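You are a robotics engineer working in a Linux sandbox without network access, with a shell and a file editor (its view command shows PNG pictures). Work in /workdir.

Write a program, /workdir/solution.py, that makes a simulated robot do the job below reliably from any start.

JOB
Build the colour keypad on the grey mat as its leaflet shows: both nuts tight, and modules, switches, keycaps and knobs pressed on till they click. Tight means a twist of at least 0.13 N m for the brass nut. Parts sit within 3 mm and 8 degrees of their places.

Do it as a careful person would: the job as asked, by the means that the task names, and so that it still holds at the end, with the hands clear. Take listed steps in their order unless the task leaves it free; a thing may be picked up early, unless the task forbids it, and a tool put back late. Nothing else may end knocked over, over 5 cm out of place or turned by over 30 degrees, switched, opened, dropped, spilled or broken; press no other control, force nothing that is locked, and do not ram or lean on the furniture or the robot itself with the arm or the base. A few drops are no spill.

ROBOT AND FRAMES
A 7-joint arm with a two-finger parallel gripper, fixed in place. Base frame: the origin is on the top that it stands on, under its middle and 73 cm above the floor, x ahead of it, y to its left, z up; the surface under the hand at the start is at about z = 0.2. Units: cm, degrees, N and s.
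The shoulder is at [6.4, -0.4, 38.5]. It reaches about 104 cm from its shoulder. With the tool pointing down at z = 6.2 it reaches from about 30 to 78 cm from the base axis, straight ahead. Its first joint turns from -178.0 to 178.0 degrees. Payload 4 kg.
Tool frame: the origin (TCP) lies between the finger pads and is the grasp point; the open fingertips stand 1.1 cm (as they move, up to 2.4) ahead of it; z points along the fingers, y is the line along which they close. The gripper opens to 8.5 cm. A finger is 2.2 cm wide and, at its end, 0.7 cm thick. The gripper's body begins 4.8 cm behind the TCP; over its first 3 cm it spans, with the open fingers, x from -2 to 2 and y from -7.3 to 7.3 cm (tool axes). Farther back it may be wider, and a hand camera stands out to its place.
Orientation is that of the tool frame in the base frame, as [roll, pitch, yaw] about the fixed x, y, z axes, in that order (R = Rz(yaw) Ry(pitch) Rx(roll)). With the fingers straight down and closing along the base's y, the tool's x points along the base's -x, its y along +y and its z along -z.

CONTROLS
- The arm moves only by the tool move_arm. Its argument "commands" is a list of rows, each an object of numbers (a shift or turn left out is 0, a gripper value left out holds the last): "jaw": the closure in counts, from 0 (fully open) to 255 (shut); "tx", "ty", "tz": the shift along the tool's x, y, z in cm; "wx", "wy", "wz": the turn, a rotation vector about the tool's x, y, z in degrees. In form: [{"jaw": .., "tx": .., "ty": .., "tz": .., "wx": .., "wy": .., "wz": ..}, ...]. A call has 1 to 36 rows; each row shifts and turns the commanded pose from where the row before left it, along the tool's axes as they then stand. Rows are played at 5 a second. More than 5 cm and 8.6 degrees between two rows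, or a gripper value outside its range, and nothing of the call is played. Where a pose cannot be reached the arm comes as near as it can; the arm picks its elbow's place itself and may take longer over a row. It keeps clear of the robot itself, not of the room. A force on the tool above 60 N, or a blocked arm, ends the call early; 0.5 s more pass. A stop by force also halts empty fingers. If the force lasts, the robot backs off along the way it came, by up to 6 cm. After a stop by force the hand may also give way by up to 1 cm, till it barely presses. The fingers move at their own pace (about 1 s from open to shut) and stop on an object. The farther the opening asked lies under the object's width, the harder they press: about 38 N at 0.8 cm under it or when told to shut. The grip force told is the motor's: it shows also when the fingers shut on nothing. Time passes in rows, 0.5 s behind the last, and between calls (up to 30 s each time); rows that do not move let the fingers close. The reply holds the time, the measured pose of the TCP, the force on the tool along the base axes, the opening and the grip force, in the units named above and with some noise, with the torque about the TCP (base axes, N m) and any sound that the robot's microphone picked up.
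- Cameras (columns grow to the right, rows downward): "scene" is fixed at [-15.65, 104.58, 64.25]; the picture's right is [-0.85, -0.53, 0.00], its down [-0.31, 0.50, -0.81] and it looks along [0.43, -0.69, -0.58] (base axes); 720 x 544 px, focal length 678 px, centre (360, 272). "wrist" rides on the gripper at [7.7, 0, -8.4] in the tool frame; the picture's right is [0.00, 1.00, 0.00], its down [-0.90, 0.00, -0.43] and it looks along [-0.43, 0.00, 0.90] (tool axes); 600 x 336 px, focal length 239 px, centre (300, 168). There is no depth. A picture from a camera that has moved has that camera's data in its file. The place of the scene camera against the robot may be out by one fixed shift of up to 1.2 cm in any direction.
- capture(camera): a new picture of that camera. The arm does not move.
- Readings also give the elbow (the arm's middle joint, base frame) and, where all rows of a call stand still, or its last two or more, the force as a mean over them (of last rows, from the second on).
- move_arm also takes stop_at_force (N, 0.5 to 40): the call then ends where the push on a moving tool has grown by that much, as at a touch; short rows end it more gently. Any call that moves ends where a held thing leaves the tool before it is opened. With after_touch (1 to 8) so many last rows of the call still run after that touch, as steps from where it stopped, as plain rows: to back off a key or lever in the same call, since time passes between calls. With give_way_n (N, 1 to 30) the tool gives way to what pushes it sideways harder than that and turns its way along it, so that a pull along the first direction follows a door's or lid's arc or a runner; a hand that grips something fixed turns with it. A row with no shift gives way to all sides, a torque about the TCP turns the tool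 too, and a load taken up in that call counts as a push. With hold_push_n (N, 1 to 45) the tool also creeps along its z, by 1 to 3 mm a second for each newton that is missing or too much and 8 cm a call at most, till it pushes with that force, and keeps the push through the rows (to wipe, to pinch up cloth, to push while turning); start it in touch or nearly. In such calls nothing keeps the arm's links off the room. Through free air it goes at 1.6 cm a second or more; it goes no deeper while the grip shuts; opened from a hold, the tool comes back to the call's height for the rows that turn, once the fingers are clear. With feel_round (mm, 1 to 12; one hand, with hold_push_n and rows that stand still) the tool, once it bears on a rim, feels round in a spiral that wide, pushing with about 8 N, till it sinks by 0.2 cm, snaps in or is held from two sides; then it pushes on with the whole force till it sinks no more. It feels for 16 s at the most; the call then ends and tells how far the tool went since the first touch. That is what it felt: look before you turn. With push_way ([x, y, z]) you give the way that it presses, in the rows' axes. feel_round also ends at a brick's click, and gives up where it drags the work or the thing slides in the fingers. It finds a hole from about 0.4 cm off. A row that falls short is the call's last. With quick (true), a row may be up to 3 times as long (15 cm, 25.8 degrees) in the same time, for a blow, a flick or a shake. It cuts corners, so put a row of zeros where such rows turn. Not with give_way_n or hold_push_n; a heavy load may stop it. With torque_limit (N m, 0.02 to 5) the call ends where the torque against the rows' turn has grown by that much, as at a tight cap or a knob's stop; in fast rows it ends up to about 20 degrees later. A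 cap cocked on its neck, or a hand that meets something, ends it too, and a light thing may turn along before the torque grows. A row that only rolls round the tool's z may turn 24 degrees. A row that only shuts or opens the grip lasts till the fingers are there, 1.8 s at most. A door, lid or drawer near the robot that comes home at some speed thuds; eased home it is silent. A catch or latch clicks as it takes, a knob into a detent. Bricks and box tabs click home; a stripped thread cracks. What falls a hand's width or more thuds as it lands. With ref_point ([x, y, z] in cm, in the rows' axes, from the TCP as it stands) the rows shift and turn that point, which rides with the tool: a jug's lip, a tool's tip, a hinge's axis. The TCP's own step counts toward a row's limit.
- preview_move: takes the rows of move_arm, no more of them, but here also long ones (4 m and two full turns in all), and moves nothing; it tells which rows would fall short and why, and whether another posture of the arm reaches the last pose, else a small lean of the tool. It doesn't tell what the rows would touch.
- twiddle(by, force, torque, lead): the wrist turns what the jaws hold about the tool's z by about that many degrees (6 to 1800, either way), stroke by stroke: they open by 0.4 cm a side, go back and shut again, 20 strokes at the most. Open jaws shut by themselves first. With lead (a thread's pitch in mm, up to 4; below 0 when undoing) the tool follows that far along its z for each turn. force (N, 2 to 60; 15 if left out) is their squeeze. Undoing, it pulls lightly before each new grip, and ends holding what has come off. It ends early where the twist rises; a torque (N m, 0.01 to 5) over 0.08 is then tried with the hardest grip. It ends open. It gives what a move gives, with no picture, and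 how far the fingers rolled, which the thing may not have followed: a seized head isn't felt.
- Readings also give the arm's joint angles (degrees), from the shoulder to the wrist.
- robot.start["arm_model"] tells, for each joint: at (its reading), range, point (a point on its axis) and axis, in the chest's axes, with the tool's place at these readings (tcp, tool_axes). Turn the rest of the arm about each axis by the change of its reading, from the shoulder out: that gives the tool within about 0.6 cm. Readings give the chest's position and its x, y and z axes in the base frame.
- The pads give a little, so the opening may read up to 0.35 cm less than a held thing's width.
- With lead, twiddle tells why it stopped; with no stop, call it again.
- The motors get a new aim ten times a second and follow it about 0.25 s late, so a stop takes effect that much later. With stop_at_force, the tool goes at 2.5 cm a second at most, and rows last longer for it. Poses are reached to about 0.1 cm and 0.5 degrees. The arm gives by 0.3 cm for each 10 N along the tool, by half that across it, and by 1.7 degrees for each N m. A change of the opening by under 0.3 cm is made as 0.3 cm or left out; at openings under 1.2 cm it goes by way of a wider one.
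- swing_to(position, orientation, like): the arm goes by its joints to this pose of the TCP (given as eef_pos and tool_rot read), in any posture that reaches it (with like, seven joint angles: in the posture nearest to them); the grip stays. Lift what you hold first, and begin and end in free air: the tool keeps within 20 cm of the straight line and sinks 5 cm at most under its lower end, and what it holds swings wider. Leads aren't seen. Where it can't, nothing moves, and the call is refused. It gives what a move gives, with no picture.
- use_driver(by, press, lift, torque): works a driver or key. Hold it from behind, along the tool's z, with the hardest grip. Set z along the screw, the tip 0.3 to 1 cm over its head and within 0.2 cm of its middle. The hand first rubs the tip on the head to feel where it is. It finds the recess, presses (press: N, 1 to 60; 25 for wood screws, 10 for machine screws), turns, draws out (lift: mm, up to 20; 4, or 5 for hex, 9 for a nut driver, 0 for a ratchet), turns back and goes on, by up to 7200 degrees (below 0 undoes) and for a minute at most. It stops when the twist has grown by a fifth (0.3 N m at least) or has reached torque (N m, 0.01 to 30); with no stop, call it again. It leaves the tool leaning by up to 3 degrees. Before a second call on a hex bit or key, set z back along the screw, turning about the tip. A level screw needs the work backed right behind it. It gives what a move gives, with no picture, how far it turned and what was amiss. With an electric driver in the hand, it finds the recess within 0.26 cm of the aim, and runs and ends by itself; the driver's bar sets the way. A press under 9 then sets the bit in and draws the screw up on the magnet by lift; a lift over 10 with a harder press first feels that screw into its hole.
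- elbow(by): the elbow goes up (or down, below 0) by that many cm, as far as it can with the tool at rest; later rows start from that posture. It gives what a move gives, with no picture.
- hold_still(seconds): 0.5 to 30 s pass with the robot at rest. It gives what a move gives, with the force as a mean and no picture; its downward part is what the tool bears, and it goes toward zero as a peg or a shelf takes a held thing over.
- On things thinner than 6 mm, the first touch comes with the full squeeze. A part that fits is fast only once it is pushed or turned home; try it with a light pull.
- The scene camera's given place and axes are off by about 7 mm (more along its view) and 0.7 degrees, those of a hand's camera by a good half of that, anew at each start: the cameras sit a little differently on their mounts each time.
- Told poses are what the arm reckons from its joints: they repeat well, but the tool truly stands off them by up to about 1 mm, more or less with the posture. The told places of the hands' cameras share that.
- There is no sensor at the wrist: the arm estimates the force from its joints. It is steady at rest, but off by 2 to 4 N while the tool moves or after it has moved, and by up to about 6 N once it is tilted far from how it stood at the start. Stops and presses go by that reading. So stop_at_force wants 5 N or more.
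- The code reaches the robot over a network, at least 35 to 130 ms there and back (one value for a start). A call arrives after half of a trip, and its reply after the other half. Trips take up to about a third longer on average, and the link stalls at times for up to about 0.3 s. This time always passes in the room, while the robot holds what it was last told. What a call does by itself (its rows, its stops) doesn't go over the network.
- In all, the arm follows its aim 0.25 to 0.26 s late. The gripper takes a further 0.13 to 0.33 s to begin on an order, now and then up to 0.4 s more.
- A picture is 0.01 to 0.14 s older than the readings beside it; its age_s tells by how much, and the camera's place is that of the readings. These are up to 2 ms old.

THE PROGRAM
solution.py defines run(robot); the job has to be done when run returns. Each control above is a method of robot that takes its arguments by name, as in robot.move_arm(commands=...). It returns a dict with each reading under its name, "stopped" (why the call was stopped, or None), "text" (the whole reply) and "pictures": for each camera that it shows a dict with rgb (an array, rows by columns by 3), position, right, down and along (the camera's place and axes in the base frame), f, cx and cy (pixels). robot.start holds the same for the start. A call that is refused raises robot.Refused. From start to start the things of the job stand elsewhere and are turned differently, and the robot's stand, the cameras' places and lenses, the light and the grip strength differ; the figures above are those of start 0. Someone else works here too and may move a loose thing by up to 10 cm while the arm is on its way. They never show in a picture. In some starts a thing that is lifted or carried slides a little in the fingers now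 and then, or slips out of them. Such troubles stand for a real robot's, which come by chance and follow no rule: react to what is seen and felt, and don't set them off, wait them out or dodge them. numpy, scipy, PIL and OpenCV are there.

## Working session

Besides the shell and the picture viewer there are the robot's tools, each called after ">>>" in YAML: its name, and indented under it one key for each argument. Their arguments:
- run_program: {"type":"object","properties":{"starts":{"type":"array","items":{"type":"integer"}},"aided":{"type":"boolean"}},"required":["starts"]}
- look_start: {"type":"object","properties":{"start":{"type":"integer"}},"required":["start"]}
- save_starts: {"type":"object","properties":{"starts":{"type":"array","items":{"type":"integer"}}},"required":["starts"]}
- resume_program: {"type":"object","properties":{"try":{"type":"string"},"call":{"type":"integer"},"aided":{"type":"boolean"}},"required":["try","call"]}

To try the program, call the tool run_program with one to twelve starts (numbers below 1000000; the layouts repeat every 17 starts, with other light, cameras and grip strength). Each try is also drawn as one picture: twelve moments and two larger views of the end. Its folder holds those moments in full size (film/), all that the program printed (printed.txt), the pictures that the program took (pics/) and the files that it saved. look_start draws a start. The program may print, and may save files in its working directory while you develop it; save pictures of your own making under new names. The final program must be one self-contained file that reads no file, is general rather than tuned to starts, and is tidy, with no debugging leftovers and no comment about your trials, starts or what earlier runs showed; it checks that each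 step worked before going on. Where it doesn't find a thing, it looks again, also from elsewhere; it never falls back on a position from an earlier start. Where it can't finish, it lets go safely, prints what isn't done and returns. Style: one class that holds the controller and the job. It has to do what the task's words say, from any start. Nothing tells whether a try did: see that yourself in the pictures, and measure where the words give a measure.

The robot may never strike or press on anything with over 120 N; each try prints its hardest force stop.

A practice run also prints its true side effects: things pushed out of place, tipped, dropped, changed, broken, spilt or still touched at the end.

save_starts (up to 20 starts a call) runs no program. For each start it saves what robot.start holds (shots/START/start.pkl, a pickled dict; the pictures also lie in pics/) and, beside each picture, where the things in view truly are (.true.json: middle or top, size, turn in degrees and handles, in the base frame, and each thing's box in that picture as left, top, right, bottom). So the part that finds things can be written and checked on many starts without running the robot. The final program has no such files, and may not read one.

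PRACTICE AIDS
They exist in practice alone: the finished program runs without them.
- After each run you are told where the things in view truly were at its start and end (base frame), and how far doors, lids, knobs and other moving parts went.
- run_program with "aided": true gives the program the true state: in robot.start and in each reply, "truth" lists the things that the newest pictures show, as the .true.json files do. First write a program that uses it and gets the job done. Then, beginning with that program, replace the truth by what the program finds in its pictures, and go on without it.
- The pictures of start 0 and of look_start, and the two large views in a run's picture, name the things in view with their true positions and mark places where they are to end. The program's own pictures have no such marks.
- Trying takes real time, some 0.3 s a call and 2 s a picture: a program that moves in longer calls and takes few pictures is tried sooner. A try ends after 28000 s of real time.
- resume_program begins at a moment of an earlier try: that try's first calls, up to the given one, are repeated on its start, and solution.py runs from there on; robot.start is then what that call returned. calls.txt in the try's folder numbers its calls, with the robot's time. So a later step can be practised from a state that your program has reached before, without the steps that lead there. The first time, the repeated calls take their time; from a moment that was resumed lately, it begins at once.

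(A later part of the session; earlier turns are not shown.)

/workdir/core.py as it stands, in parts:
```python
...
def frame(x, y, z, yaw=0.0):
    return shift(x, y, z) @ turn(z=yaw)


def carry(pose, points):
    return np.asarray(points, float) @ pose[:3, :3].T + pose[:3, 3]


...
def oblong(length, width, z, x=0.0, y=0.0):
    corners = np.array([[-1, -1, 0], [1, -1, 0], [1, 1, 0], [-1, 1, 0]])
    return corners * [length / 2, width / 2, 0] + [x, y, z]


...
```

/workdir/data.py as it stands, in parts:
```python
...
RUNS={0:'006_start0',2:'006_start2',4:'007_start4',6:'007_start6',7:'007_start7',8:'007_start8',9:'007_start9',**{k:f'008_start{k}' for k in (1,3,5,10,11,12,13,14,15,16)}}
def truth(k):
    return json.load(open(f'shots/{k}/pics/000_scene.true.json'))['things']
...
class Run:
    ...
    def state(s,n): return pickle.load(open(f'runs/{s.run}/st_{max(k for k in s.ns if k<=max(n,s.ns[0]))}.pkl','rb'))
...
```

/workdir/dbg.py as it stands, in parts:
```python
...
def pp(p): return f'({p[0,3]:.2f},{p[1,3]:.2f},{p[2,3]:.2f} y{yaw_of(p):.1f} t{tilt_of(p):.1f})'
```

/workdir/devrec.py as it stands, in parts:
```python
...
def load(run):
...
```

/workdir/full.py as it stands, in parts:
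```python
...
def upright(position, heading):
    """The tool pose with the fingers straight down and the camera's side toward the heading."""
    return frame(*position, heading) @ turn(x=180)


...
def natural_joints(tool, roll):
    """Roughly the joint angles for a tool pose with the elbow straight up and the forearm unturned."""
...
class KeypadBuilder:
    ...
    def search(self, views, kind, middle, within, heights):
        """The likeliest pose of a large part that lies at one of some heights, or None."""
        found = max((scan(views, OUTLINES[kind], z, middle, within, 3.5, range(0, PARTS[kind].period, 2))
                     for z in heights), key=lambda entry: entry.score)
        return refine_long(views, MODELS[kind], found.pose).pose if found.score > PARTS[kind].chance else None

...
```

```bash
cd /workdir && cat src/j_keypad.py src/z_run.py dev.py solution.py
```

```text
    # ---- the keypad

    def fit_keypad(self, views):
        """Corrects the keypad's pose by some views; tells whether they show it near where it was thought to be."""
        top = STEPS[min(max(len(self.done) - 1, 0), 2)]
        cover = SimpleNamespace(pose=self.keypad.pose, bulk=[
            body for step in self.done[3:] for body in moved(PARTS[step.kind].bulk, step.seat)])
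        fit = refine_long([self.behind(view, [cover]) for view in views], MODELS[top.kind], self.keypad.pose @ top.seat)
        self.trace("keypad", fit.support, inverse(self.keypad.pose) @ fit.pose @ inverse(top.seat))
        if fit.support > 0.25:
            self.keypad.pose = fit.pose @ inverse(top.seat)
        return fit.support > 0.25

    def measure_keypad(self):
        for _ in range(3):
            yaw = yaw_of(self.keypad.pose)
            headings = sorted((yaw - 90, yaw + 90), key=lambda heading: abs(
                self.roll_at(upright(self.keypad.pose[:3, 3], heading))))
            views = [self.look_at(carry(self.keypad.pose, (along, 0, 1)), 17, headings, 0) for along in (-5, 5)]
            if self.fit_keypad([view for view in views if view]):
                return
            top = STEPS[min(max(len(self.done) - 1, 0), 2)]
            pose = self.search(self.survey(*SURVEY), top.kind, self.keypad.pose[:2, 3], 20, [MAT_TOP + top.seat[2, 3]])
            if pose is not None:
                self.keypad.pose = pose @ inverse(top.seat)
        raise Missing("the keypad was not found")

    def suits_keypad(self, pose, margin):
        """Whether the keypad would lie wholly on the mat, with both studs where the hand can stand over them."""
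        corners = carry(inverse(self.mat) @ pose, oblong(25, 7, 0))[:, :2]
        radii = norm(carry(pose, [(x, 0, 0) for x in STUDS])[:, :2] - SHOULDER[:2], axis=1)
        return (abs(pose[2, 3] - MAT_TOP) < 0.1 and tilt_of(pose) < 1 and np.all(np.abs(corners) < MAT_HALF - margin)
                and np.all(np.abs(radii - 49.5) < 21.5 - 2 * margin))

    def keypad_spot(self):
        """The best place on the mat for the keypad, and the small parts that lie in its way."""
        others = [thing for thing in self.things if thing is not self.keypad]
        outlines = [carry(thing.pose, bulk_points(thing)) * [1, 1, 0] + UP for thing in others]
        points, firsts = np.vstack(outlines), np.cumsum([0] + [len(outline) for outline in outlines[:-1]])
        best = None
        for along, across, yaw in product(range(-15, 16), np.arange(-11.5, 12, 0.5), (0, -15, 15)):
            pose = self.mat @ frame(along, across, 0, yaw)
            if self.suits_keypad(pose, 0.7):
                gaps = np.minimum.reduceat(distances(points, pose, PARTS["base"].bulk[:1]), firsts)
                near = [thing for thing, gap in zip(others, gaps) if gap < (1.0 if thing.kind in SMALL else 1.8)]
                cost = (sum(20 if thing.kind in SMALL else 1000 for thing in near) + abs(yaw) / 5
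                        + 0.2 * apart(pose, self.keypad.pose) + 2 * np.sum((2.5 - gaps).clip(0, 1.5)))
                if best is None or cost < best[0]:
                    best = cost, pose, near
        if best is None or best[0] >= 1000:
            raise Trouble("there is no room for the keypad on the mat")
        return best[1:]

    def lay_out_keypad(self):
        """Sees to it that the keypad lies on the mat and within reach."""
        for _ in range(10):
            if self.suits_keypad(self.keypad.pose, 0.0):
                return
            spot, in_the_way = self.keypad_spot()
            self.trace("spot", inverse(self.mat) @ spot, [thing.kind for thing in in_the_way])
            if in_the_way:
                self.clear_away(in_the_way[0], Thing("base", spot))
                continue
            if self.pick_up(self.keypad):
                turns = (0, 180) if not self.done[1:] else (0,)
                self.set_down(sorted((spot @ turn(z=spin) for spin in turns), key=lambda pose: abs(
                    self.roll_at(pose @ inverse(self.keypad.grip)) - self.roll)))
            self.measure_keypad()
        raise Trouble("the base could not be laid on the mat")

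    # ---- fitting the parts

    def goal_for(self, step):
        """The tool pose that brings the held part to its seat; of two, the one whose camera sees more of the keypad."""
        def cost(goal):
            inward = goal[:3, 0] @ (self.keypad.pose[:3, 3] + self.keypad.pose[:3, 0] * 2 - goal[:3, 3]) > 0
            return abs(self.roll_at(goal)) - 60 * inward
        spins = (0,) if PARTS[step.kind].period == 360 else (0, 180)
        return min((self.keypad.pose @ step.seat @ turn(z=spin) @ inverse(self.held.grip) for spin in spins), key=cost)

    def height_over(self, goal):
        return self.tool()[2, 3] - goal[2, 3]

    def correct_grip(self, view):
        """Finds how the held board or plate sits in the fingers."""
        thing, bare = self.held, SimpleNamespace(**{**vars(view), "blockers": view.blockers[:1]})
        fit = max((refine([bare], MODELS[thing.kind], view.tool @ shift(along) @ thing.grip, IN_HAND,
                          axes=view.tool[:3, :3]) for along in (0, -0.4, 0.4, -0.8, 0.8)), key=lambda fit: fit.support)
        grip = inverse(view.tool) @ fit.pose
        self.trace("in hand", thing.kind, fit.support, grip[:3, 3] - thing.grip[:3, 3],
                   rotation_vector(grip @ inverse(thing.grip)))
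        if fit.support < 0.35:
            raise Trouble(f"the {thing.kind} has shifted in the fingers")
        thing.grip = grip

    def line_up(self, step, offset=np.eye(4)):
        """Brings the held part exactly over its seat, just clear of the keypad; gives the tool's pose when seated."""
        goal, large = self.goal_for(step), step.kind not in SMALL
        if large:
            side = np.sign(carry(inverse(goal), self.aim[:3, 3])[1])
            self.travel(shift(z=4) @ goal @ shift(y=8 * side))
        else:
            self.travel(shift(z=3) @ goal)
        view, before = self.look(), self.keypad.pose
        if large:
            self.correct_grip(view)
        if not self.fit_keypad([view]) or apart(before, self.keypad.pose) > (0.2 if large else 1.0):
            self.measure_keypad()
        elif large:
            self.keypad.pose = before
        if not self.suits_keypad(self.keypad.pose, -0.3):
            raise Trouble("the keypad has been moved off its place")
        goal = self.goal_for(step) @ offset
        ready = shift(z=PARTS[step.kind].entry + 0.3) @ goal
        if apart(self.aim, ready) > 1.2:
            self.travel(shift(z=1.0) @ ready, rest=0)
        if not self.close_in(ready, 6.0):
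            raise Trouble(f"the {step.kind} met something over its place")
        self.align(ready, *((0.05, 10) if large else ()))
        return goal

    def lay_on(self, step):
        """Lowers the board or the plate over the studs."""
        thing, loose = self.held, max(0.1, -0.05 - PARTS[step.kind].grip)
        for along, across in ((0, 0), (0, 0), (0.09, 0), (-0.09, 0), (0, 0.09), (0, -0.09)):
            goal = self.line_up(step, shift(along, across))
            self.close_in(shift(z=loose) @ goal, 6.0, 0.15)
            self.trace("lowered", self.height_over(goal))
            if self.height_over(goal) < loose + 0.3:
                break
            self.glide(shift(z=4) @ goal)
            self.measure_keypad()
        else:
            raise Trouble(f"the {step.kind} did not go over the studs")
        self.release(5.0)
        view, seat = self.look(), self.keypad.pose @ step.seat
        fit = refine([view], MODELS[step.kind], seat, FREE)
        self.trace("laid", fit.support, inverse(seat) @ fit.pose)
        thing.pose = seat
        if not (fit.support > 0.3 and seated(fit.pose, seat) or self.find_fallen(thing, 6) and seated(thing.pose, seat)):
            raise Trouble(f"the {step.kind} does not lie flat in its place")
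        self.forget([thing])
        self.keypad.pose = refine([view], MODELS[step.kind], seat).pose @ inverse(step.seat)

    def twiddle(self, by, torque):
        """Turns the nut; gives how far the fingers rolled, and whether the twist stopped them."""
        self.call("twiddle", by=by, force=15, torque=torque, lead=NUT_PITCH if by > 0 else -NUT_PITCH)
        self.aim, self.opening = self.tool(), self.state["grip_width"]
        return abs(self.state["fingers rolled"]), "twist" in (self.state["stopped"] or "")

    def tighten(self):
        """Turns the nut till it is tight; gives the angle that took, or None if it never gets tight."""
        total, firm = 0.0, 0
        for _ in range(14):
            rolled, stopped = self.twiddle(40 if firm else 1800, TIGHT + 0.02 * bool(firm))
            total, firm = total + rolled, firm + 1 if stopped else 0
            if firm > 3 or firm > 1 and rolled < 5:
                return total
            if total > 1.6 * THREAD:
                break
        return None

    def screw_on(self, step):
        """Starts a nut on its stud, and turns it till it is tight."""
        nut, goal = self.held, self.line_up(step)
        self.close_in(goal, 5.0, 0.08)
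        self.trace("touch", self.height_over(goal))
        if self.height_over(goal) > 0.6:
            self.play([self.aim] * 5, hold_push_n=8, feel_round=3)
            self.trace("felt", self.height_over(goal))
        if self.height_over(goal) > 0.6:
            raise Trouble("the nut did not go onto its stud")
        self.play([self.aim @ turn(z=20 * count) for count in range(1, 5)], hold_push_n=5)
        self.held = None
        turned = self.tighten()
        self.trace("turned", turned, self.height_over(goal))
        if turned is None or turned < 0.6 * THREAD:
            for _ in range(4):
                self.twiddle(-900, 2 * TIGHT)
                if self.state["gripper_force"] > 5:
                    break
            self.set_opening(0.0)
            self.held = nut
            self.check_hold()
            raise Trouble("the nut did not run down its thread")
        self.glide(backed(self.aim, 4))

    def press_on(self, step):
        """Presses a part home till it clicks."""
        goal, self.clicked = self.line_up(step), False
        self.close_in(shift(z=-0.1) @ goal, 5.0, 0.08)
        self.trace("touch", self.height_over(goal))
        pushes = [{"hold_push_n": 22}, {"hold_push_n": 30}, {"hold_push_n": 26, "feel_round": 3}]
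        for options in pushes[::-1] if self.height_over(goal) > 0.33 else pushes:
            if not self.clicked:
                self.play([self.aim] * 6, **options)
                self.trace("pressed", self.clicked, self.height_over(goal))
        self.play([self.aim] * 3, hold_push_n=2)
        if not self.clicked:
            raise Trouble(f"the {step.kind} did not click home")
        self.release()

    def attempt(self, step):
        if self.fallen:
            self.look_for_fallen()
        self.empty_hand()
        self.lay_out_keypad()
        if step.kind == "base":
            self.measure_keypad()
            if self.keypad.pose[:3, 0] @ self.mat[:3, 0] < 0:
                self.keypad.pose = self.keypad.pose @ turn(z=180)
            return
        self.fetch(step.kind)
        {"board": self.lay_on, "plate": self.lay_on, "nut": self.screw_on}.get(step.kind, self.press_on)(step)
        self.keypad.bulk = self.keypad.bulk + moved(PARTS[step.kind].bulk, step.seat)

    def fit(self, step):
        """Does a step of the leaflet, and tries again where that goes wrong."""
        for tries_left in range(7, -1, -1):
            try:
                self.attempt(step)
            except Trouble as trouble:
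                self.trace("TROUBLE", trouble)
                if isinstance(trouble, Missing) or not tries_left:
                    raise
            else:
                self.done.append(step)
                return

    def withdraw(self):
        """Lets go of anything still held, on the table if need be, and takes the hand clear."""
        with suppress(Trouble):
            self.empty_hand()
        with suppress(Trouble):
            if self.held:
                self.close_in(shift(z=-self.aim[2, 3]) @ self.aim, 6.0)
                self.release()
        with suppress(Trouble):
            self.rise_to(HOVER + 12)

    def trace(self, *values):
        pass

    def build(self):
        try:
            self.take_stock()
            self.keypad = self.find("base")
            for step in STEPS:
                self.fit(step)
                if step.kind == "plate":
                    self.look_under_the_parts()
        except Trouble as trouble:
            print(f"Stopped: {trouble}. Not done: {', '.join(step.kind for step in STEPS[len(self.done):])}.")
        self.withdraw()


def run(robot):
    KeypadBuilder(robot).build()
import sys,os,traceback; sys.path.insert(0,'/workdir')
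from dbg import *
from devrec import Rec
def fmt(v):
    if isinstance(v,np.ndarray): return pp(v) if v.shape==(4,4) else str(v)
    if isinstance(v,(float,np.floating)): return f'{v:.2f}'
    return str(v)
class Dev(KeypadBuilder):
    short=False
    def trace(s,*a): s.robot.P('>',*map(fmt,a))
    def truths(s,word): return [(t['centre'],t['yaw'],t['tilt'],t['foot_top_z']) for t in s.robot.truth or [] if word in t['name']]
    def fit(s,step):
        pickle.dump({k:v for k,v in vars(s).items() if k not in('robot','state')},open(f'st_{s.robot.n}.pkl','wb'))
        s.robot.P('=====',len(s.done),step.kind,'call',s.robot.n)
        if not s.done: s.robot.P(' '.join(k+':'+','.join(f'{t.merit*10:.0f}' for t in s.things if t.kind==k) for k in SMALL))
        try: super().fit(step)
        except Trouble as e:
            if len(s.done)<3: raise
            print('SKIP',len(s.done),step.kind,e); s.done.append(step)
            if s.held: s.release()
    def look_for_fallen(s):
        thing=s.fallen; s.slips=getattr(s,'slips',[])+[thing.kind]
        super().look_for_fallen(); s.trace('truth',s.truths(thing.kind))
    def tighten(s):
        if s.short: s.twiddle(100,TIGHT); return THREAD
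        return super().tighten()
def main(robot,cls=Dev):
    r=Rec(robot); b=cls(r)
    try: b.build()
    except Exception: r.P(traceback.format_exc()); print('CRASH',traceback.format_exc()[-300:])
    print('done',len(b.done),'slips',getattr(b,'slips',[]))
import sys; sys.path.insert(0,'/workdir')
def run(robot):
    import dev
    dev.Dev.short=False
    dev.main(robot)
```

```bash
cd /workdir && cat lg.sh tr.sh; grep -n "=====" runs/027_start43/log.txt | head -8; grep -n "twiddle" runs/027_start43/log.txt | cut -c1-420 | head -24
```

```text
#!/bin/bash
# lg.sh RUN from to : compact log between call numbers
awk -v a="#$2" -v b="#$3" '$1==a{p=1} p{print} $1==b{exit}' /workdir/runs/$1/log.txt | sed -e 's/; the commanded pose is now the measured one//g' -e "s/{'stopped in[^}]*}//" -e 's/ r[0-9]*$//' -e 's/ Tz [-0-9.]*//' -e "s/stop_at_force/s/; s/hold_push_n/h/" | cut -c1-${4:-210}
#!/bin/bash
# tr.sh RUN step_from step_to [width]: trace lines of some steps, with call numbers; examined lines are cut to their result
awk -v a=$2 -v b=$3 '/^#/{n=$1} /^=====/{s=$2} s!=""&&s>=a&&s<=b&&/^(>|=====)/{print n,$0}' /workdir/runs/$1/log.txt | grep -v "> keypad\|> check\|> in hand\|> pressed\|> touch\|on purpose" | python3 -c "
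import sys,re
for l in sys.stdin:
    m=re.match(r'(#\d+ > examined \w+ \d) (.*) (\(.*\))',l)
    if m: l=m[1]+' '+' '.join(sorted(m[2].split(),key=lambda s:-float(s.split(':')[1]))[:2])+' '+m[3]
    print(l.rstrip().replace('np.float64','')[:${4:-150}])"
30:===== 0 base call 29
38:===== 1 board call 34
61:===== 2 plate call 50
89:===== 3 nut call 71
119:===== 4 nut call 95
868:===== 5 radio call 779
1144:===== 6 screen call 1014
1166:===== 7 switch call 1031
```

```bash
cd /workdir && cat devrec.py; cat data.py; cat dbg.py
```

```text
import pickle,time,numpy as np,sys,cv2
SKIP=('stopped','text','time','eef_pos','tool_rot','contact_force','wrist_torque','grip_width','gripper_force','joint angles','elbow',"joints allow a turn about the tool's z of",'chest position','chest axes','truth','pictures','arm_model','stops so far')
class Rec:
    def __init__(s,r):
        s.r=r; s.start=r.start; s.Refused=r.Refused; s.f=open('log.txt','w'); s.pk=open('rec.pkl','wb'); s.n=0; s.t0=time.time(); s.truth=r.start.get('truth')
        pickle.dump(('start',{},r.start),s.pk)
    def P(s,*a): print(*a,file=s.f,flush=True)
    def __getattr__(s,name):
        fn=getattr(s.r,name)
        def call(**kw):
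            o=fn(**kw); s.n+=1
            if o.get('truth'): s.truth=o['truth']
            q=dict(o); q['pictures']={c:{**{k:v for k,v in p.items() if k!='rgb'},'png':cv2.imencode('.png',p['rgb'])[1]} for c,p in o.get('pictures',{}).items()}
            pickle.dump((name,kw,q),s.pk); s.pk.flush()
            a={k:(round(v,2) if isinstance(v,float) else v) for k,v in kw.items() if k not in('commands','position','like','orientation')}
            if 'eef_pos' in o:
                s.P(f"#{s.n} {name[:4]}{len(kw.get('commands',''))}",a or '',o['eef_pos'],o['tool_rot'],'F',o['contact_force'],'Tz',o['wrist_torque'][2],'w',o['grip_width'],o['gripper_force'],(o['stopped'] or '')[:150].replace('the force on the tool changed by as much as was asked; the commanded pose now lies on the row','TOUCH').replace("'s line, as far along as the tool got",''),{k:v for k,v in o.items() if k not in SKIP and k!='mean force' and not k.startswith('stopped')} or '','j',[round(j) for j in o['joint angles']],f"t{o['time']} r{time.time()-s.t0:.0f}")
            else: s.P(f'#{s.n} {name}')
            return o
        return call
def load(run):
    import cv2,glob
    f=open(run+'/rec.pkl','rb'); out=[]
    while True:
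        try: out.append(pickle.load(f))
        except EOFError: break
    files={c:sorted(glob.glob(f'{run}/pics/*_{c}.png'),key=lambda s:int(s.split('/')[-1].split('_')[0]))[1:] for c in ('wrist','scene')}
    for i,(n,kw,o) in enumerate(out):
        if n=='capture':
            for c,p in o['pictures'].items():
                if 'png' in p: p['rgb']=cv2.imdecode(p['png'],1)
                else: p['rgb']=cv2.imread(files[c].pop(0))[:,:,::-1].copy()
    return out
from dbg import *
from devrec import load
def survey_data(run):
    L=load('runs/'+run); S=pickle.load(open(f'runs/{run}/state.pkl','rb')); st=L[0][2]
    tool=shift(*st['eef_pos']); tool[:3,:3]=Rotation.from_euler('xyz',st['tool_rot'],degrees=True).as_matrix()
    told=inverse(tool)@told_camera(st['pictures']['wrist']); V=[]
    for n,kw,o in L:
        if n=='capture' and 'wrist' in o['pictures']:
            p=o['pictures']['wrist']; t=told_camera(p)@inverse(told)
            v=make_view(p,t@S['mount'],S['neutral']); v.tool=t; v.blockers=[(t,finger_solids(8.5))]; V.append(v)
    S['V']=V; S['start']=st
    return S
RUNS={0:'006_start0',2:'006_start2',4:'007_start4',6:'007_start6',7:'007_start7',8:'007_start8',9:'007_start9',**{k:f'008_start{k}' for k in (1,3,5,10,11,12,13,14,15,16)}}
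def truth(k):
    return json.load(open(f'shots/{k}/pics/000_scene.true.json'))['things']
def ortho(V,mat,z,scale=14,u=(-38,42),v=(-32,19)):
    X,Y=np.meshgrid(np.arange(*u,1/scale),np.arange(v[1],v[0],-1/scale))
    G=carry(mat,np.dstack([X,Y,np.full_like(X,z-.2)])); acc=0;W=0
    for w in V:
        seen=in_sight(w,G.reshape(-1,3)).reshape(X.shape)
        ray=unit(G-w.camera[:3,3]); wt=seen*ray[...,2]**24/norm(G-w.camera[:3,3],axis=2)**2
        acc=acc+wt[...,None]*sample(w.picture['rgb'].astype(np.float32),project(w,G)); W=W+wt
    return (acc/np.maximum(W,1e-20)[...,None]).astype(np.uint8)
def tool_of(o):
    t=shift(*o['eef_pos']); t[:3,:3]=Rotation.from_euler('xyz',o['tool_rot'],degrees=True).as_matrix(); return t
class Run:
    def __init__(s,run):
        import glob
        s.L=load('runs/'+run); s.run=run
        s.ns=sorted(int(f.split('_')[-1][:-4]) for f in glob.glob(f'runs/{run}/st_*.pkl'))
        s.S=s.state(s.ns[-1])
    def state(s,n): return pickle.load(open(f'runs/{s.run}/st_{max(k for k in s.ns if k<=max(n,s.ns[0]))}.pkl','rb'))
    def view(s,i):
        o=next(s.L[j][2] for j in range(i,-1,-1) if 'eef_pos' in s.L[j][2]); t=tool_of(o)
        v=make_view(s.L[i][2]['pictures']['wrist'],t@s.S['mount'],s.S['neutral']); v.tool=t; v.blockers=[(t,finger_solids(o['grip_width']))]; v.truth=s.L[i][2].get('truth'); v.width=o['grip_width']; return v
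    def builder(s,n):
        b=KeypadBuilder.__new__(KeypadBuilder); vars(b).update(s.state(n)); b.state=next(s.L[j][2] for j in range(n,-1,-1) if 'eef_pos' in s.L[j][2]); return b
from full import *
import pickle,json,time
np.set_printoptions(precision=2,suppress=True,linewidth=200)
def gam(a,g=.65): return (255*(a/255.)**g).astype(np.uint8)
def overlay(view,items,k=2,crop=None,g=.65):
    im=cv2.resize(gam(view.picture['rgb'],g),None,fx=k,fy=k,interpolation=cv2.INTER_CUBIC)
    for it in items:
        n,pose=it[:2]; e=visible_edges(view,MODELS[n] if isinstance(n,str) else n,pose)
        for p,nn in zip(e.pixel*k-.5,e.normal):
            t=np.array([-nn[1],nn[0]])*k*.6
            cv2.line(im,tuple(np.round((p-t)*16).astype(int).tolist()),tuple(np.round((p+t)*16).astype(int).tolist()),(255,0,255),1,cv2.LINE_AA,4)
        if len(it)>2 and len(e.pixel): cv2.putText(im,it[2],tuple(int(a) for a in e.pixel.min(0)*k),0,.45,(255,255,0),1)
    if crop is not None:
        u,v,w,h=crop; im=cv2.getRectSubPix(im,(w*k,h*k),(float(u*k),float(v*k)))
    return im
def tile(ims,n,name='v/a.png'):
    ims=list(ims)+[np.zeros_like(ims[0])]*(-len(ims)%n)
    cv2.imwrite('/workdir/'+name,np.vstack([np.hstack(ims[k:k+n]) for k in range(0,len(ims),n)])[:,:,::-1])
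def pp(p): return f'({p[0,3]:.2f},{p[1,3]:.2f},{p[2,3]:.2f} y{yaw_of(p):.1f} t{tilt_of(p):.1f})'
```

```bash
cd /workdir && ./lg.sh 027_start43 80 135 300
```

```text
#80 move7  [22.89, 52.58, 8.47] [180.0, 0.2, 91.9] F [-1.4, 2.1, 1.2] w 2.07 32.0   j [64, 56, -14, 83, 17, 44, 7] t144.0
#81 capture
> keypad 0.64 (-0.12,-0.00,0.00 y-0.1 t0.0)
#82 move5 {'s': 6.0} [22.93, 52.64, 6.56] [180.0, 0.2, 91.9] F [-1.4, 0.2, 1.3] w 2.07 32.1   j [64, 58, -14, 83, 18, 42, 7] t145.6
#83 swin0  [22.94, 52.65, 6.59] [180.0, 0.2, 91.9] F [-1.5, 0.3, 1.3] w 2.07 32.3   j [64, 58, -14, 83, 18, 42, 7] t146.4
#84 swin0  [22.94, 52.65, 6.58] [180.0, 0.2, 91.9] F [-1.4, 0.3, 1.3] w 2.07 31.8   j [64, 58, -14, 83, 18, 42, 7] t147.2
#85 move15 {'s': 5.0} [22.9, 52.67, 6.17] [180.0, 0.3, 91.9] F [-1.0, -0.2, 1.4] w 2.07 31.5 stopped in row 10: TOUCH  j [64, 58, -14, 83, 18, 41, 6] t149.7
> touch 0.69
#86 move5 {'h': 8, 'feel_round': 3} [22.87, 52.67, 5.73] [179.8, 0.2, 90.7] F [-0.8, -3.1, 11.0] w 2.04 31.2  {'the tool went since the first touch': [-0.02, -0.03, -0.4]} j [65, 59, -13, 83, 18, 41, 5] t166.8
> felt 0.25
#87 move4 {'h': 5} [22.92, 52.64, 5.71] [179.9, 0.1, 11.8] F [2.0, -1.7, 4.7] w 2.04 31.5   j [75, 58, 6, 84, -8, 40, -54] t169.4
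#88 twid0 {'by': 1800, 'force': 15, 'torque': 0.17, 'lead': 0.7} [22.91, 52.61, 5.56] [179.7, 0.1, -128.6] F [-0.3, 1.1, 0.7] w 3.13 0.0  {'fingers rolled': 860.0, 'strokes': 6} j [92, 62, 37, 85, -46, 48, -167] t231.0
#89 twid0 {'by': 1800, 'force': 15, 'torque': 0.17, 'lead': 0.7} [22.87, 52.58, 5.4] [179.7, 1.0, -128.5] F [0.8, 0.5, 0.0] w 3.13 0.1  {'fingers rolled': 900.0, 'strokes': 6} j [92, 62, 36, 86, -46, 47, -167] t302.9
#90 twid0 {'by': 1800, 'force': 15, 'torque': 0.17, 'lead': 0.7} [22.85, 52.61, 5.32] [-179.5, 1.2, -79.0] F [-1.2, 0.7, 0.6] w 3.13 0.0 the twist at the wrist rose to the torque asked for {'fingers rolled': 328.0, 'strokes': 5} j [86, 59, 25, 86, -34, 41, -125] t351.6
#91 twid0 {'by': 40, 'force': 15, 'torque': 0.19, 'lead': 0.7} [22.86, 52.59, 5.24] [-179.8, 1.2, -94.7] F [-0.6, 1.1, 0.8] w 3.13 0.1 the twist at the wrist rose to the torque asked for {'fingers rolled': 14.0, 'strokes': 2} j [88, 60, 29, 86, -38, 43, -138] t364.3
#92 twid0 {'by': 40, 'force': 15, 'torque': 0.19, 'lead': 0.7} [22.86, 52.59, 5.2] [-179.4, 1.0, -73.7] F [0.3, 1.1, 0.2] w 3.13 0.1  {'fingers rolled': 40.0, 'strokes': 2} j [86, 59, 24, 86, -32, 41, -121] t377.6
#93 twid0 {'by': 1800, 'force': 15, 'torque': 0.17, 'lead': 0.7} [22.86, 52.59, 5.19] [-179.8, 0.9, -81.8] F [-0.6, 2.0, 0.0] w 3.13 0.1 the twist at the wrist rose to the torque asked for {'fingers rolled': 1.0, 'strokes': 2} j [87, 60, 26, 86, -34, 42, -128] t389.3
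#94 twid0 {'by': 40, 'force': 15, 'torque': 0.19, 'lead': 0.7} [22.86, 52.59, 5.19] [-179.9, 0.7, -83.6] F [-2.2, 0.8, 0.0] w 3.13 0.2 the twist at the wrist rose to the torque asked for {'fingers rolled': 2.0, 'strokes': 2} j [87, 60, 26, 85, -35, 42, -130] t401.1
> turned 2145.00 -0.29
#95 move1  [22.86, 52.47, 9.18] [-179.9, 0.8, -83.6] F [0.1, 1.4, 0.4] w 3.13 0.1   j [88, 56, 28, 86, -33, 46, -131] t401.8
===== 4 nut call 95
#96 move20  [38.23, 67.17, 8.68] [-180.0, -10.2, 63.0] F [-1.5, 0.0, 1.6] w 3.54 0.1   j [63, 72, -3, 41, 4, 57, -3] t406.6
#97 swin0  [38.12, 67.27, 8.66] [-180.0, -10.2, 63.0] F [-1.2, -0.6, 1.0] w 3.54 0.2   j [64, 72, -3, 40, 4, 57, -3] t407.4
#98 capture
> grasp nut (38.60,68.30,0.20 y6.4 t0.0) 0.80 0.67 10 False 1.73
#99 move1  [38.41, 67.87, 5.48] [179.9, -10.6, 66.4] F [0.1, 1.5, 2.0] w 3.54 0.5   j [63, 76, -4, 38, 4, 55, 1] t409.8
#100 move6 {'s': 9.0} [38.5, 67.97, 2.94] [180.0, -10.1, 66.4] F [-0.7, 2.1, 0.7] w 3.54 0.0   j [63, 79, -4, 35, 4, 56, 1] t411.5
#101 move1  [38.49, 67.98, 2.97] [180.0, -10.1, 66.4] F [-0.9, 2.0, 1.2] w 2.07 31.3   j [63, 79, -4, 35, 4, 56, 1] t412.9
#102 move4  [38.12, 67.1, 8.63] [-180.0, -10.1, 66.3] F [-0.8, 1.1, -1.0] w 2.07 31.6   j [63, 72, -4, 41, 4, 57, 0] t414.2
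> set down nut (34.19,59.05,0.20 y60.0 t0.0) 10.10
#103 move5  [34.09, 58.92, 4.57] [180.0, -10.0, 60.0] F [-0.8, 1.1, -0.5] w 2.07 31.6   j [64, 64, -2, 72, 4, 35, -8] t416.6
#104 move6 {'s': np.float64(6.67)} [33.99, 58.8, 2.99] [180.0, -10.0, 60.0] F [-0.6, 1.3, 1.8] w 2.07 31.4   j [64, 65, -2, 71, 4, 34, -8] t419.1
#105 move1  [33.99, 58.8, 2.98] [180.0, -10.0, 60.0] F [-0.6, 1.3, 1.7] w 2.75 0.1   j [64, 65, -2, 71, 4, 34, -8] t420.2
#106 move3  [33.64, 58.17, 6.97] [180.0, -10.0, 60.0] F [-1.0, 1.3, 0.6] w 2.75 0.1   j [64, 60, -2, 74, 4, 36, -8] t421.5
#107 move3  [34.22, 59.06, 8.58] [179.9, -0.1, 60.1] F [-1.2, -0.6, 0.2] w 3.47 0.1   j [63, 66, -3, 55, 3, 59, -6] t422.9
#108 swin0  [34.18, 59.05, 8.66] [179.9, -0.2, 60.1] F [-1.1, -0.8, 0.1] w 3.47 0.1   j [63, 66, -3, 55, 3, 59, -6] t423.7
#109 capture
> grasp nut (34.17,59.08,0.20 y64.0 t0.0) 0.80 1.35 0 False 1.94
#110 move1  [34.28, 59.24, 5.45] [179.9, -0.3, 64.1] F [-0.4, 1.5, 0.6] w 3.47 0.1   j [63, 69, -4, 54, 4, 56, -3] t425.0
#111 move6 {'s': 9.0} [34.14, 59.08, 3.02] [179.9, -0.1, 64.1] F [-0.8, 1.9, 2.2] w 3.47 0.1   j [63, 71, -4, 54, 4, 54, -3] t426.8
#112 move1  [34.14, 59.08, 3.01] [179.9, -0.1, 64.1] F [-0.9, 1.7, 2.3] w 2.04 31.7   j [63, 71, -4, 54, 4, 54, -3] t428.1
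#113 move4  [34.13, 59.07, 8.68] [179.9, -0.1, 64.1] F [-0.5, 0.6, -0.5] w 2.04 32.0   j [63, 66, -4, 55, 4, 59, -3] t429.5
#114 move12  [23.53, 31.07, 8.47] [180.0, -0.1, 91.5] F [-0.5, 1.6, 0.2] w 2.04 31.9   j [55, 42, -7, 124, 18, 15, 14] t432.6
#115 capture
> keypad 0.80 (0.20,-0.05,-0.00 y0.1 t0.0)
#116 move5 {'s': 6.0} [23.52, 30.89, 6.64] [179.9, -0.1, 92.0] F [-1.1, 1.8, 1.0] w 2.04 31.4   j [56, 45, -5, 124, 19, 11, 13] t434.2
#117 swin0  [23.54, 30.9, 6.65] [179.9, -0.1, 92.0] F [-0.9, 1.8, 1.1] w 2.04 31.8   j [56, 45, -5, 124, 19, 11, 13] t435.0
#118 move15 {'s': 5.0} [23.54, 30.98, 5.94] [179.9, -0.1, 92.0] F [-1.6, 0.9, 1.8] w 2.04 31.8 stopped in row 10: TOUCH  j [57, 46, -5, 124, 19, 10, 13] t437.5
> touch 0.43
#119 move4 {'h': 5} [23.51, 30.99, 5.92] [-179.7, -0.2, 12.0] F [-2.3, 2.9, 4.5] w 2.04 31.7   j [64, 46, 4, 125, -19, 10, -30] t440.2
#120 twid0 {'by': 1800, 'force': 15, 'torque': 0.17, 'lead': 0.7} [23.58, 30.96, 5.61] [179.6, 0.6, -168.3] F [-0.9, 1.4, 0.4] w 3.16 0.1  {'fingers rolled': 900.0, 'strokes': 6} j [84, 51, 34, 126, -73, 26, -158] t502.6
#121 twid0 {'by': 1800, 'force': 15, 'torque': 0.17, 'lead': 0.7} [23.53, 30.94, 5.31] [-179.9, 0.4, -168.4] F [0.2, 0.1, 1.0] w 3.13 0.1  {'fingers rolled': 720.0, 'strokes': 5} j [85, 51, 34, 125, -73, 27, -160] t562.4
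#122 twid0 {'by': 1800, 'force': 15, 'torque': 0.17, 'lead': 0.7} [22.46, 32.03, 5.73] [-179.0, -0.6, 11.5] F [-1.0, -0.4, -0.1] w 4.39 31.4 the grip shut on nothing {'fingers rolled': 360.0, 'strokes': 3} j [64, 46, 2, 125, -12, 8, -39] t622.1
#123 twid0 {'by': 1800, 'force': 15, 'torque': 0.17, 'lead': 0.7} [22.46, 32.03, 5.73] [-179.0, -0.6, 11.5] F [-1.0, -0.4, 0.5] w 4.39 32.1 the jaws are shut, and hold nothing {'fingers rolled': 0.0, 'strokes': 0} j [64, 46, 2, 125, -12, 8, -39] t624.2
#124 twid0 {'by': 1800, 'force': 15, 'torque': 0.17, 'lead': 0.7} [22.45, 32.03, 5.73] [-179.0, -0.6, 11.4] F [-1.0, -0.4, 0.2] w 4.39 31.0 the jaws are shut, and hold nothing {'fingers rolled': 0.0, 'strokes': 0} j [64, 46, 2, 125, -12, 8, -39] t626.2
#125 twid0 {'by': 1800, 'force': 15, 'torque': 0.17, 'lead': 0.7} [22.45, 32.03, 5.73] [-179.0, -0.6, 11.4] F [-1.1, -0.3, 0.2] w 4.39 32.3 the jaws are shut, and hold nothing {'fingers rolled': 0.0, 'strokes': 0} j [64, 46, 2, 125, -12, 8, -39] t628.3
#126 twid0 {'by': 1800, 'force': 15, 'torque': 0.17, 'lead': 0.7} [22.45, 32.03, 5.73] [-179.0, -0.6, 11.4] F [-1.1, -0.2, 0.3] w 4.39 32.3 the jaws are shut, and hold nothing {'fingers rolled': 0.0, 'strokes': 0} j [64, 46, 2, 125, -12, 8, -39] t630.4
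#127 twid0 {'by': 1800, 'force': 15, 'torque': 0.17, 'lead': 0.7} [22.45, 32.03, 5.73] [-179.0, -0.6, 11.3] F [-0.9, -0.5, 0.6] w 4.39 32.3 the jaws are shut, and hold nothing {'fingers rolled': 0.0, 'strokes': 0} j [64, 46, 2, 125, -12, 8, -39] t632.4
#128 twid0 {'by': 1800, 'force': 15, 'torque': 0.17, 'lead': 0.7} [22.45, 32.03, 5.73] [-179.0, -0.6, 11.2] F [-1.1, -0.4, 0.4] w 4.39 31.8 the jaws are shut, and hold nothing {'fingers rolled': 0.0, 'strokes': 0} j [64, 46, 2, 125, -12, 8, -40] t634.5
#129 twid0 {'by': 1800, 'force': 15, 'torque': 0.17, 'lead': 0.7} [22.45, 32.03, 5.73] [-179.0, -0.6, 11.2] F [-1.0, -0.2, 0.4] w 4.39 32.0 the jaws are shut, and hold nothing {'fingers rolled': 0.0, 'strokes': 0} j [64, 46, 2, 125, -12, 8, -40] t636.6
#130 twid0 {'by': 1800, 'force': 15, 'torque': 0.17, 'lead': 0.7} [22.44, 32.02, 5.73] [-179.0, -0.5, 11.1] F [-1.1, -0.7, 0.1] w 4.39 31.8 the jaws are shut, and hold nothing {'fingers rolled': 0.0, 'strokes': 0} j [64, 46, 2, 125, -12, 8, -40] t638.6
#131 twid0 {'by': 1800, 'force': 15, 'torque': 0.17, 'lead': 0.7} [22.44, 32.02, 5.73] [-179.0, -0.5, 11.0] F [-1.1, -0.5, 0.6] w 4.39 31.6 the jaws are shut, and hold nothing {'fingers rolled': 0.0, 'strokes': 0} j [64, 46, 2, 125, -12, 8, -40] t640.7
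#132 twid0 {'by': 1800, 'force': 15, 'torque': 0.17, 'lead': 0.7} [22.44, 32.02, 5.73] [-179.0, -0.5, 11.0] F [-1.1, -0.7, 0.6] w 4.39 31.7 the jaws are shut, and hold nothing {'fingers rolled': 0.0, 'strokes': 0} j [64, 46, 2, 125, -12, 8, -40] t642.7
#133 twid0 {'by': 1800, 'force': 15, 'torque': 0.17, 'lead': 0.7} [22.44, 32.02, 5.73] [-179.0, -0.5, 10.9] F [-1.1, -0.5, 0.3] w 4.39 31.9 the jaws are shut, and hold nothing {'fingers rolled': 0.0, 'strokes': 0} j [64, 46, 2, 125, -12, 8, -40] t644.8
> turned None 0.22
#134 twid0 {'by': -900, 'force': 15, 'torque': 0.34, 'lead': -0.7} [22.44, 32.02, 5.73] [-179.0, -0.5, 10.9] F [-1.2, -0.7, 0.6] w 4.39 31.7 the jaws are shut, and hold nothing {'fingers rolled': 0.0, 'strokes': 0} j [64, 46, 2, 125, -12, 8, -40] t646.9
#135 move1  [22.44, 32.02, 5.73] [-179.0, -0.5, 10.9] F [-1.1, -0.3, -0.1] w 4.39 31.9   j [64, 46, 2, 125, -12, 8, -40] t647.6
```

```bash
cd /workdir && cat > t15.py <<'E'
from data import *
for r in (28,30,32,34,36,38,40,42,44,46,50,60,70):
    print(r, natural_joints(upright((6+r,0,5.6),0),0).round()[[1,3,5]],end='; ')
print()
for k in range(17):
    T=truth(k); b=[t for t in T if 'base' in t['name']][0]; m=[t for t in T if 'mat' in t['name']]
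    S=pickle.load(open(f'runs/{RUNS[k]}/state.pkl','rb')); mat=S['mat']
    p=frame(*b['centre'][:2],.2,b['yaw']); 
    r=norm(carry(p,[(x,0,0) for x in STUDS])[:,:2]-SHOULDER[:2],axis=1)
    q=inverse(mat)@p; c=np.abs(carry(q,oblong(25,7,0))[:,:2])
    print(k,r.round(1),pp(q),'on' if np.all(c<MAT_HALF) else 'OFF','shoulder in mat',carry(inverse(mat),SHOULDER)[:2].round(1))
E
OMP_NUM_THREADS=1 python3 t15.py; grep -h "twid0 {'by': 1800" runs/02[67]*/log.txt | python3 -c "
import sys,re,numpy as np,collections
d=collections.defaultdict(list)
for l in sys.stdin:
    p=eval(re.search(r'\} (\[.*?\])',l)[1]); j=eval(re.search(r' j (\[.*?\])',l)[1])
    r=round(np.hypot(p[0]-6,p[1])); d[r].append('X' if 'nothing' in l else '.')
print({k:''.join(v) for k,v in sorted(d.items())})"
```

```text
28 [ 46. 138.  -4.]; 30 [ 46. 135.  -0.]; 32 [ 46. 131.   3.]; 34 [ 46. 127.   7.]; 36 [ 47. 123.  10.]; 38 [ 47. 120.  13.]; 40 [ 48. 116.  16.]; 42 [ 49. 112.  19.]; 44 [ 50. 108.  22.]; 46 [ 51. 104.  25.]; 50 [54. 96. 31.]; 60 [62. 71. 46.]; 70 [76. 36. 68.]; 
0 [56.6 37.1] (-0.66,-8.29,0.00 y3.9 t0.0) on shoulder in mat [ 42.8 -25.2]
1 [39.2 59.7] (-0.75,-10.05,0.00 y-0.1 t0.0) on shoulder in mat [-47.8 -25.1]
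2 [32.1 40.9] (3.85,-14.45,0.00 y-127.1 t0.0) OFF shoulder in mat [ 38.2 -21.9]
3 [40.3 50.6] (-1.93,-15.97,0.00 y113.9 t0.0) OFF shoulder in mat [ 42.4 -20.1]
4 [52.3 32.6] (-0.73,-10.01,0.00 y0.1 t0.0) on shoulder in mat [ 38.  -26.8]
5 [47.5 31.5] (-0.11,-8.45,0.00 y5.0 t0.0) on shoulder in mat [ 31.3 -31.3]
6 [33.1 54.6] (-2.84,-12.28,-0.00 y153.9 t0.0) OFF shoulder in mat [ 38.5 -26.8]
7 [55.  34.6] (1.31,-10.39,0.00 y-1.1 t0.0) on shoulder in mat [ 43.5 -25.2]
8 [53.6 34.4] (1.50,-8.70,0.00 y-3.1 t0.0) on shoulder in mat [ 39.4 -30.6]
9 [55.2 35.6] (0.57,-7.89,0.00 y2.1 t0.0) on shoulder in mat [ 42.4 -24.9]
10 [55.9 35.6] (-0.39,-9.97,0.00 y-0.1 t0.0) on shoulder in mat [ 42.6 -25.2]
11 [28.9 36.9] (-1.24,-16.08,0.00 y-141.1 t0.0) OFF shoulder in mat [ 26.3 -30.9]
12 [50.5 30.3] (0.12,-9.69,0.00 y-2.1 t0.0) on shoulder in mat [ 37.2 -25.3]
13 [43.  24.7] (-0.58,-9.81,0.00 y-0.1 t0.0) on shoulder in mat [ 28.2 -26.8]
14 [39.9 37.2] (1.34,-16.26,0.00 y-96.1 t0.0) OFF shoulder in mat [ 37.3 -25. ]
15 [36.8 47.5] (2.75,-16.17,0.00 y114.9 t0.0) OFF shoulder in mat [ 43.6 -20.2]
16 [42.9 25. ] (-0.36,-9.68,0.00 y1.9 t0.0) on shoulder in mat [ 28.2 -26.9]
{29: '.......', 30: '..........', 31: '...', 33: '...', 34: '..........', 36: '..XXXXXXXXXXXX...', 37: '......', 39: '......', 47: '........', 48: '...', 50: '......', 51: '...', 54: '.........', 55: '....', 56: '...', 57: '.....', 60: '......'}
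```

```bash
cd /workdir && for d in runs/02[67]*; do grep -h "twid0\|> turned\|{'hold_push_n': 5}" $d/log.txt | python3 -c "
import sys,re,numpy as np
o=[];p0=None
for l in sys.stdin:
    if 'turned' in l: print('$d'[5:],f'r{r:.0f}',' '.join(o[:9]),l.strip()); o=[]; continue
    p=np.array(eval(re.search(r'\} (\[.*?\])',l)[1])); r=np.hypot(p[0]-6,p[1])
    if 'twid' not in l: p0=p; continue
    o.append(f\"{p[2]-p0[2]:.2f}/{np.hypot(*(p-p0)[:2]):.2f}/{float(re.search(r'rolled.: ([-0-9.]+)',l)[1]):.0f}\"+'T'*('twist' in l))
"; done
```

```text
026_start34 r57 -0.10/0.04/860 -0.34/0.04/900 -0.44/0.03/361T -0.38/0.02/40 -0.33/0.02/2T -0.28/0.04/40 -0.13/0.09/117T -0.09/0.12/2T > turned 2322.00 0.34
026_start34 r37 -0.29/0.08/900 -0.49/0.03/900 -0.50/0.07/272T -0.50/0.07/40 -0.52/0.06/1T -0.49/0.07/40 -0.49/0.04/21T -0.51/0.08/40 -0.50/0.12/15T > turned 2231.00 -0.11
026_start35 r39 -0.13/0.04/840 -0.35/0.02/900 -0.40/0.02/373T -0.41/0.03/1T > turned 2114.00 0.03
026_start35 r60 -0.15/0.06/810 -0.33/0.09/910 -0.40/0.01/373T -0.41/0.01/2T > turned 2095.00 -0.04
026_start36 r51 -0.15/0.02/860 -0.32/0.07/900 -0.33/0.04/328T -0.33/0.07/8T -0.34/0.07/11T -0.34/0.12/2T > turned 2109.00 0.11
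026_start36 r30 -0.33/0.05/918 -0.42/0.21/722 -0.55/0.19/477T -0.56/0.19/1T > turned 2118.00 -0.07
026_start39 r47 -0.19/0.06/880 -0.22/0.04/900 -0.32/0.05/322T -0.35/0.06/40 -0.30/0.06/31T -0.27/0.08/40 -0.18/0.04/61T -0.18/0.05/1T > turned 2275.00 0.24
026_start39 r31 -0.29/0.07/930 -0.44/0.10/900 -0.53/0.08/224T -0.54/0.07/2T > turned 2056.00 -0.06
026_start47 r48 -0.16/0.09/870 -0.38/0.08/900 -0.42/0.09/322T -0.46/0.10/18T -0.47/0.08/2T > turned 2112.00 -0.00
026_start47 r30 -0.17/0.11/938 -0.28/0.05/790 -0.40/0.04/379T -0.42/0.03/40 -0.43/0.01/15T -0.45/0.01/1T > turned 2163.00 -0.00
026_start48 r50 -0.09/0.03/860 -0.15/0.11/900 -0.22/0.02/322T -0.23/0.06/1T > turned 2083.00 0.22
026_start48 r29 -0.18/0.05/910 -0.36/0.07/710 -0.50/0.13/462T -0.51/0.14/1T > turned 2083.00 -0.04
027_start37 r54 -0.21/0.06/850 -0.25/0.09/900 -0.39/0.02/361T -0.39/0.05/2T > turned 2113.00 0.08
027_start37 r33 -0.20/0.03/890 -0.46/0.08/720 -0.57/0.10/476T -0.58/0.10/1T > turned 2087.00 -0.12
027_start40 r54 -0.28/0.06/860 -0.45/0.04/900 -0.54/0.07/322T -0.57/0.11/2T > turned 2084.00 -0.21
027_start40 r34 -0.33/0.07/900 -0.45/0.01/900 -0.47/0.06/296T -0.48/0.09/2T > turned 2098.00 -0.03
027_start42 r54 -0.26/0.09/860 -0.50/0.04/900 -0.60/0.07/322T -0.60/0.08/2T > turned 2084.00 -0.13
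027_start42 r34 -0.25/0.12/910 -0.50/0.14/900 -0.59/0.11/271T -0.59/0.09/40 -0.61/0.11/61T -0.61/0.13/40 -0.61/0.18/21T -0.62/0.18/22T -0.66/0.08/40 > turned 2381.00 -0.26
027_start43 r55 -0.15/0.03/860 -0.31/0.08/900 -0.39/0.08/328T -0.47/0.08/14T -0.51/0.08/40 -0.52/0.08/1T -0.52/0.08/2T > turned 2145.00 -0.29
027_start43 r36 -0.31/0.08/900 -0.61/0.05/720 -0.19/1.48/360 -0.19/1.48/0 -0.19/1.48/0 -0.19/1.48/0 -0.19/1.48/0 -0.19/1.48/0 -0.19/1.48/0 > turned None 0.22
027_start44 r56 -0.11/0.02/850 -0.18/0.04/900 -0.22/0.01/361T -0.23/0.01/1T > turned 2112.00 0.22
027_start44 r36 -0.18/0.08/890 -0.33/0.03/720 -0.51/0.04/477T -0.51/0.03/1T > turned 2088.00 -0.12
027_start45 r47 -0.28/0.09/880 -0.53/0.02/900 -0.55/0.05/322T -0.57/0.01/1T > turned 2103.00 -0.13
027_start45 r29 -0.22/0.15/930 -0.36/0.03/731 -0.29/0.06/390 -0.31/0.08/2T -0.32/0.06/2T > turned 2055.00 0.13
027_start46 r50 -0.13/0.08/860 -0.41/0.11/900 -0.44/0.10/360T -0.45/0.09/12T -0.45/0.12/8T -0.45/0.15/2T > turned 2142.00 -0.00
027_start46 r30 -0.21/0.20/910 -0.41/0.48/739 -0.56/0.44/450T -0.57/0.46/1T > turned 2100.00 -0.11
027_start52 r39 -0.17/0.06/840 -0.24/0.15/900 -0.31/0.10/373T -0.32/0.11/2T > turned 2115.00 0.14
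027_start52 r60 -0.09/0.05/820 -0.20/0.05/900 -0.27/0.04/373T -0.28/0.04/1T > turned 2094.00 0.15
```

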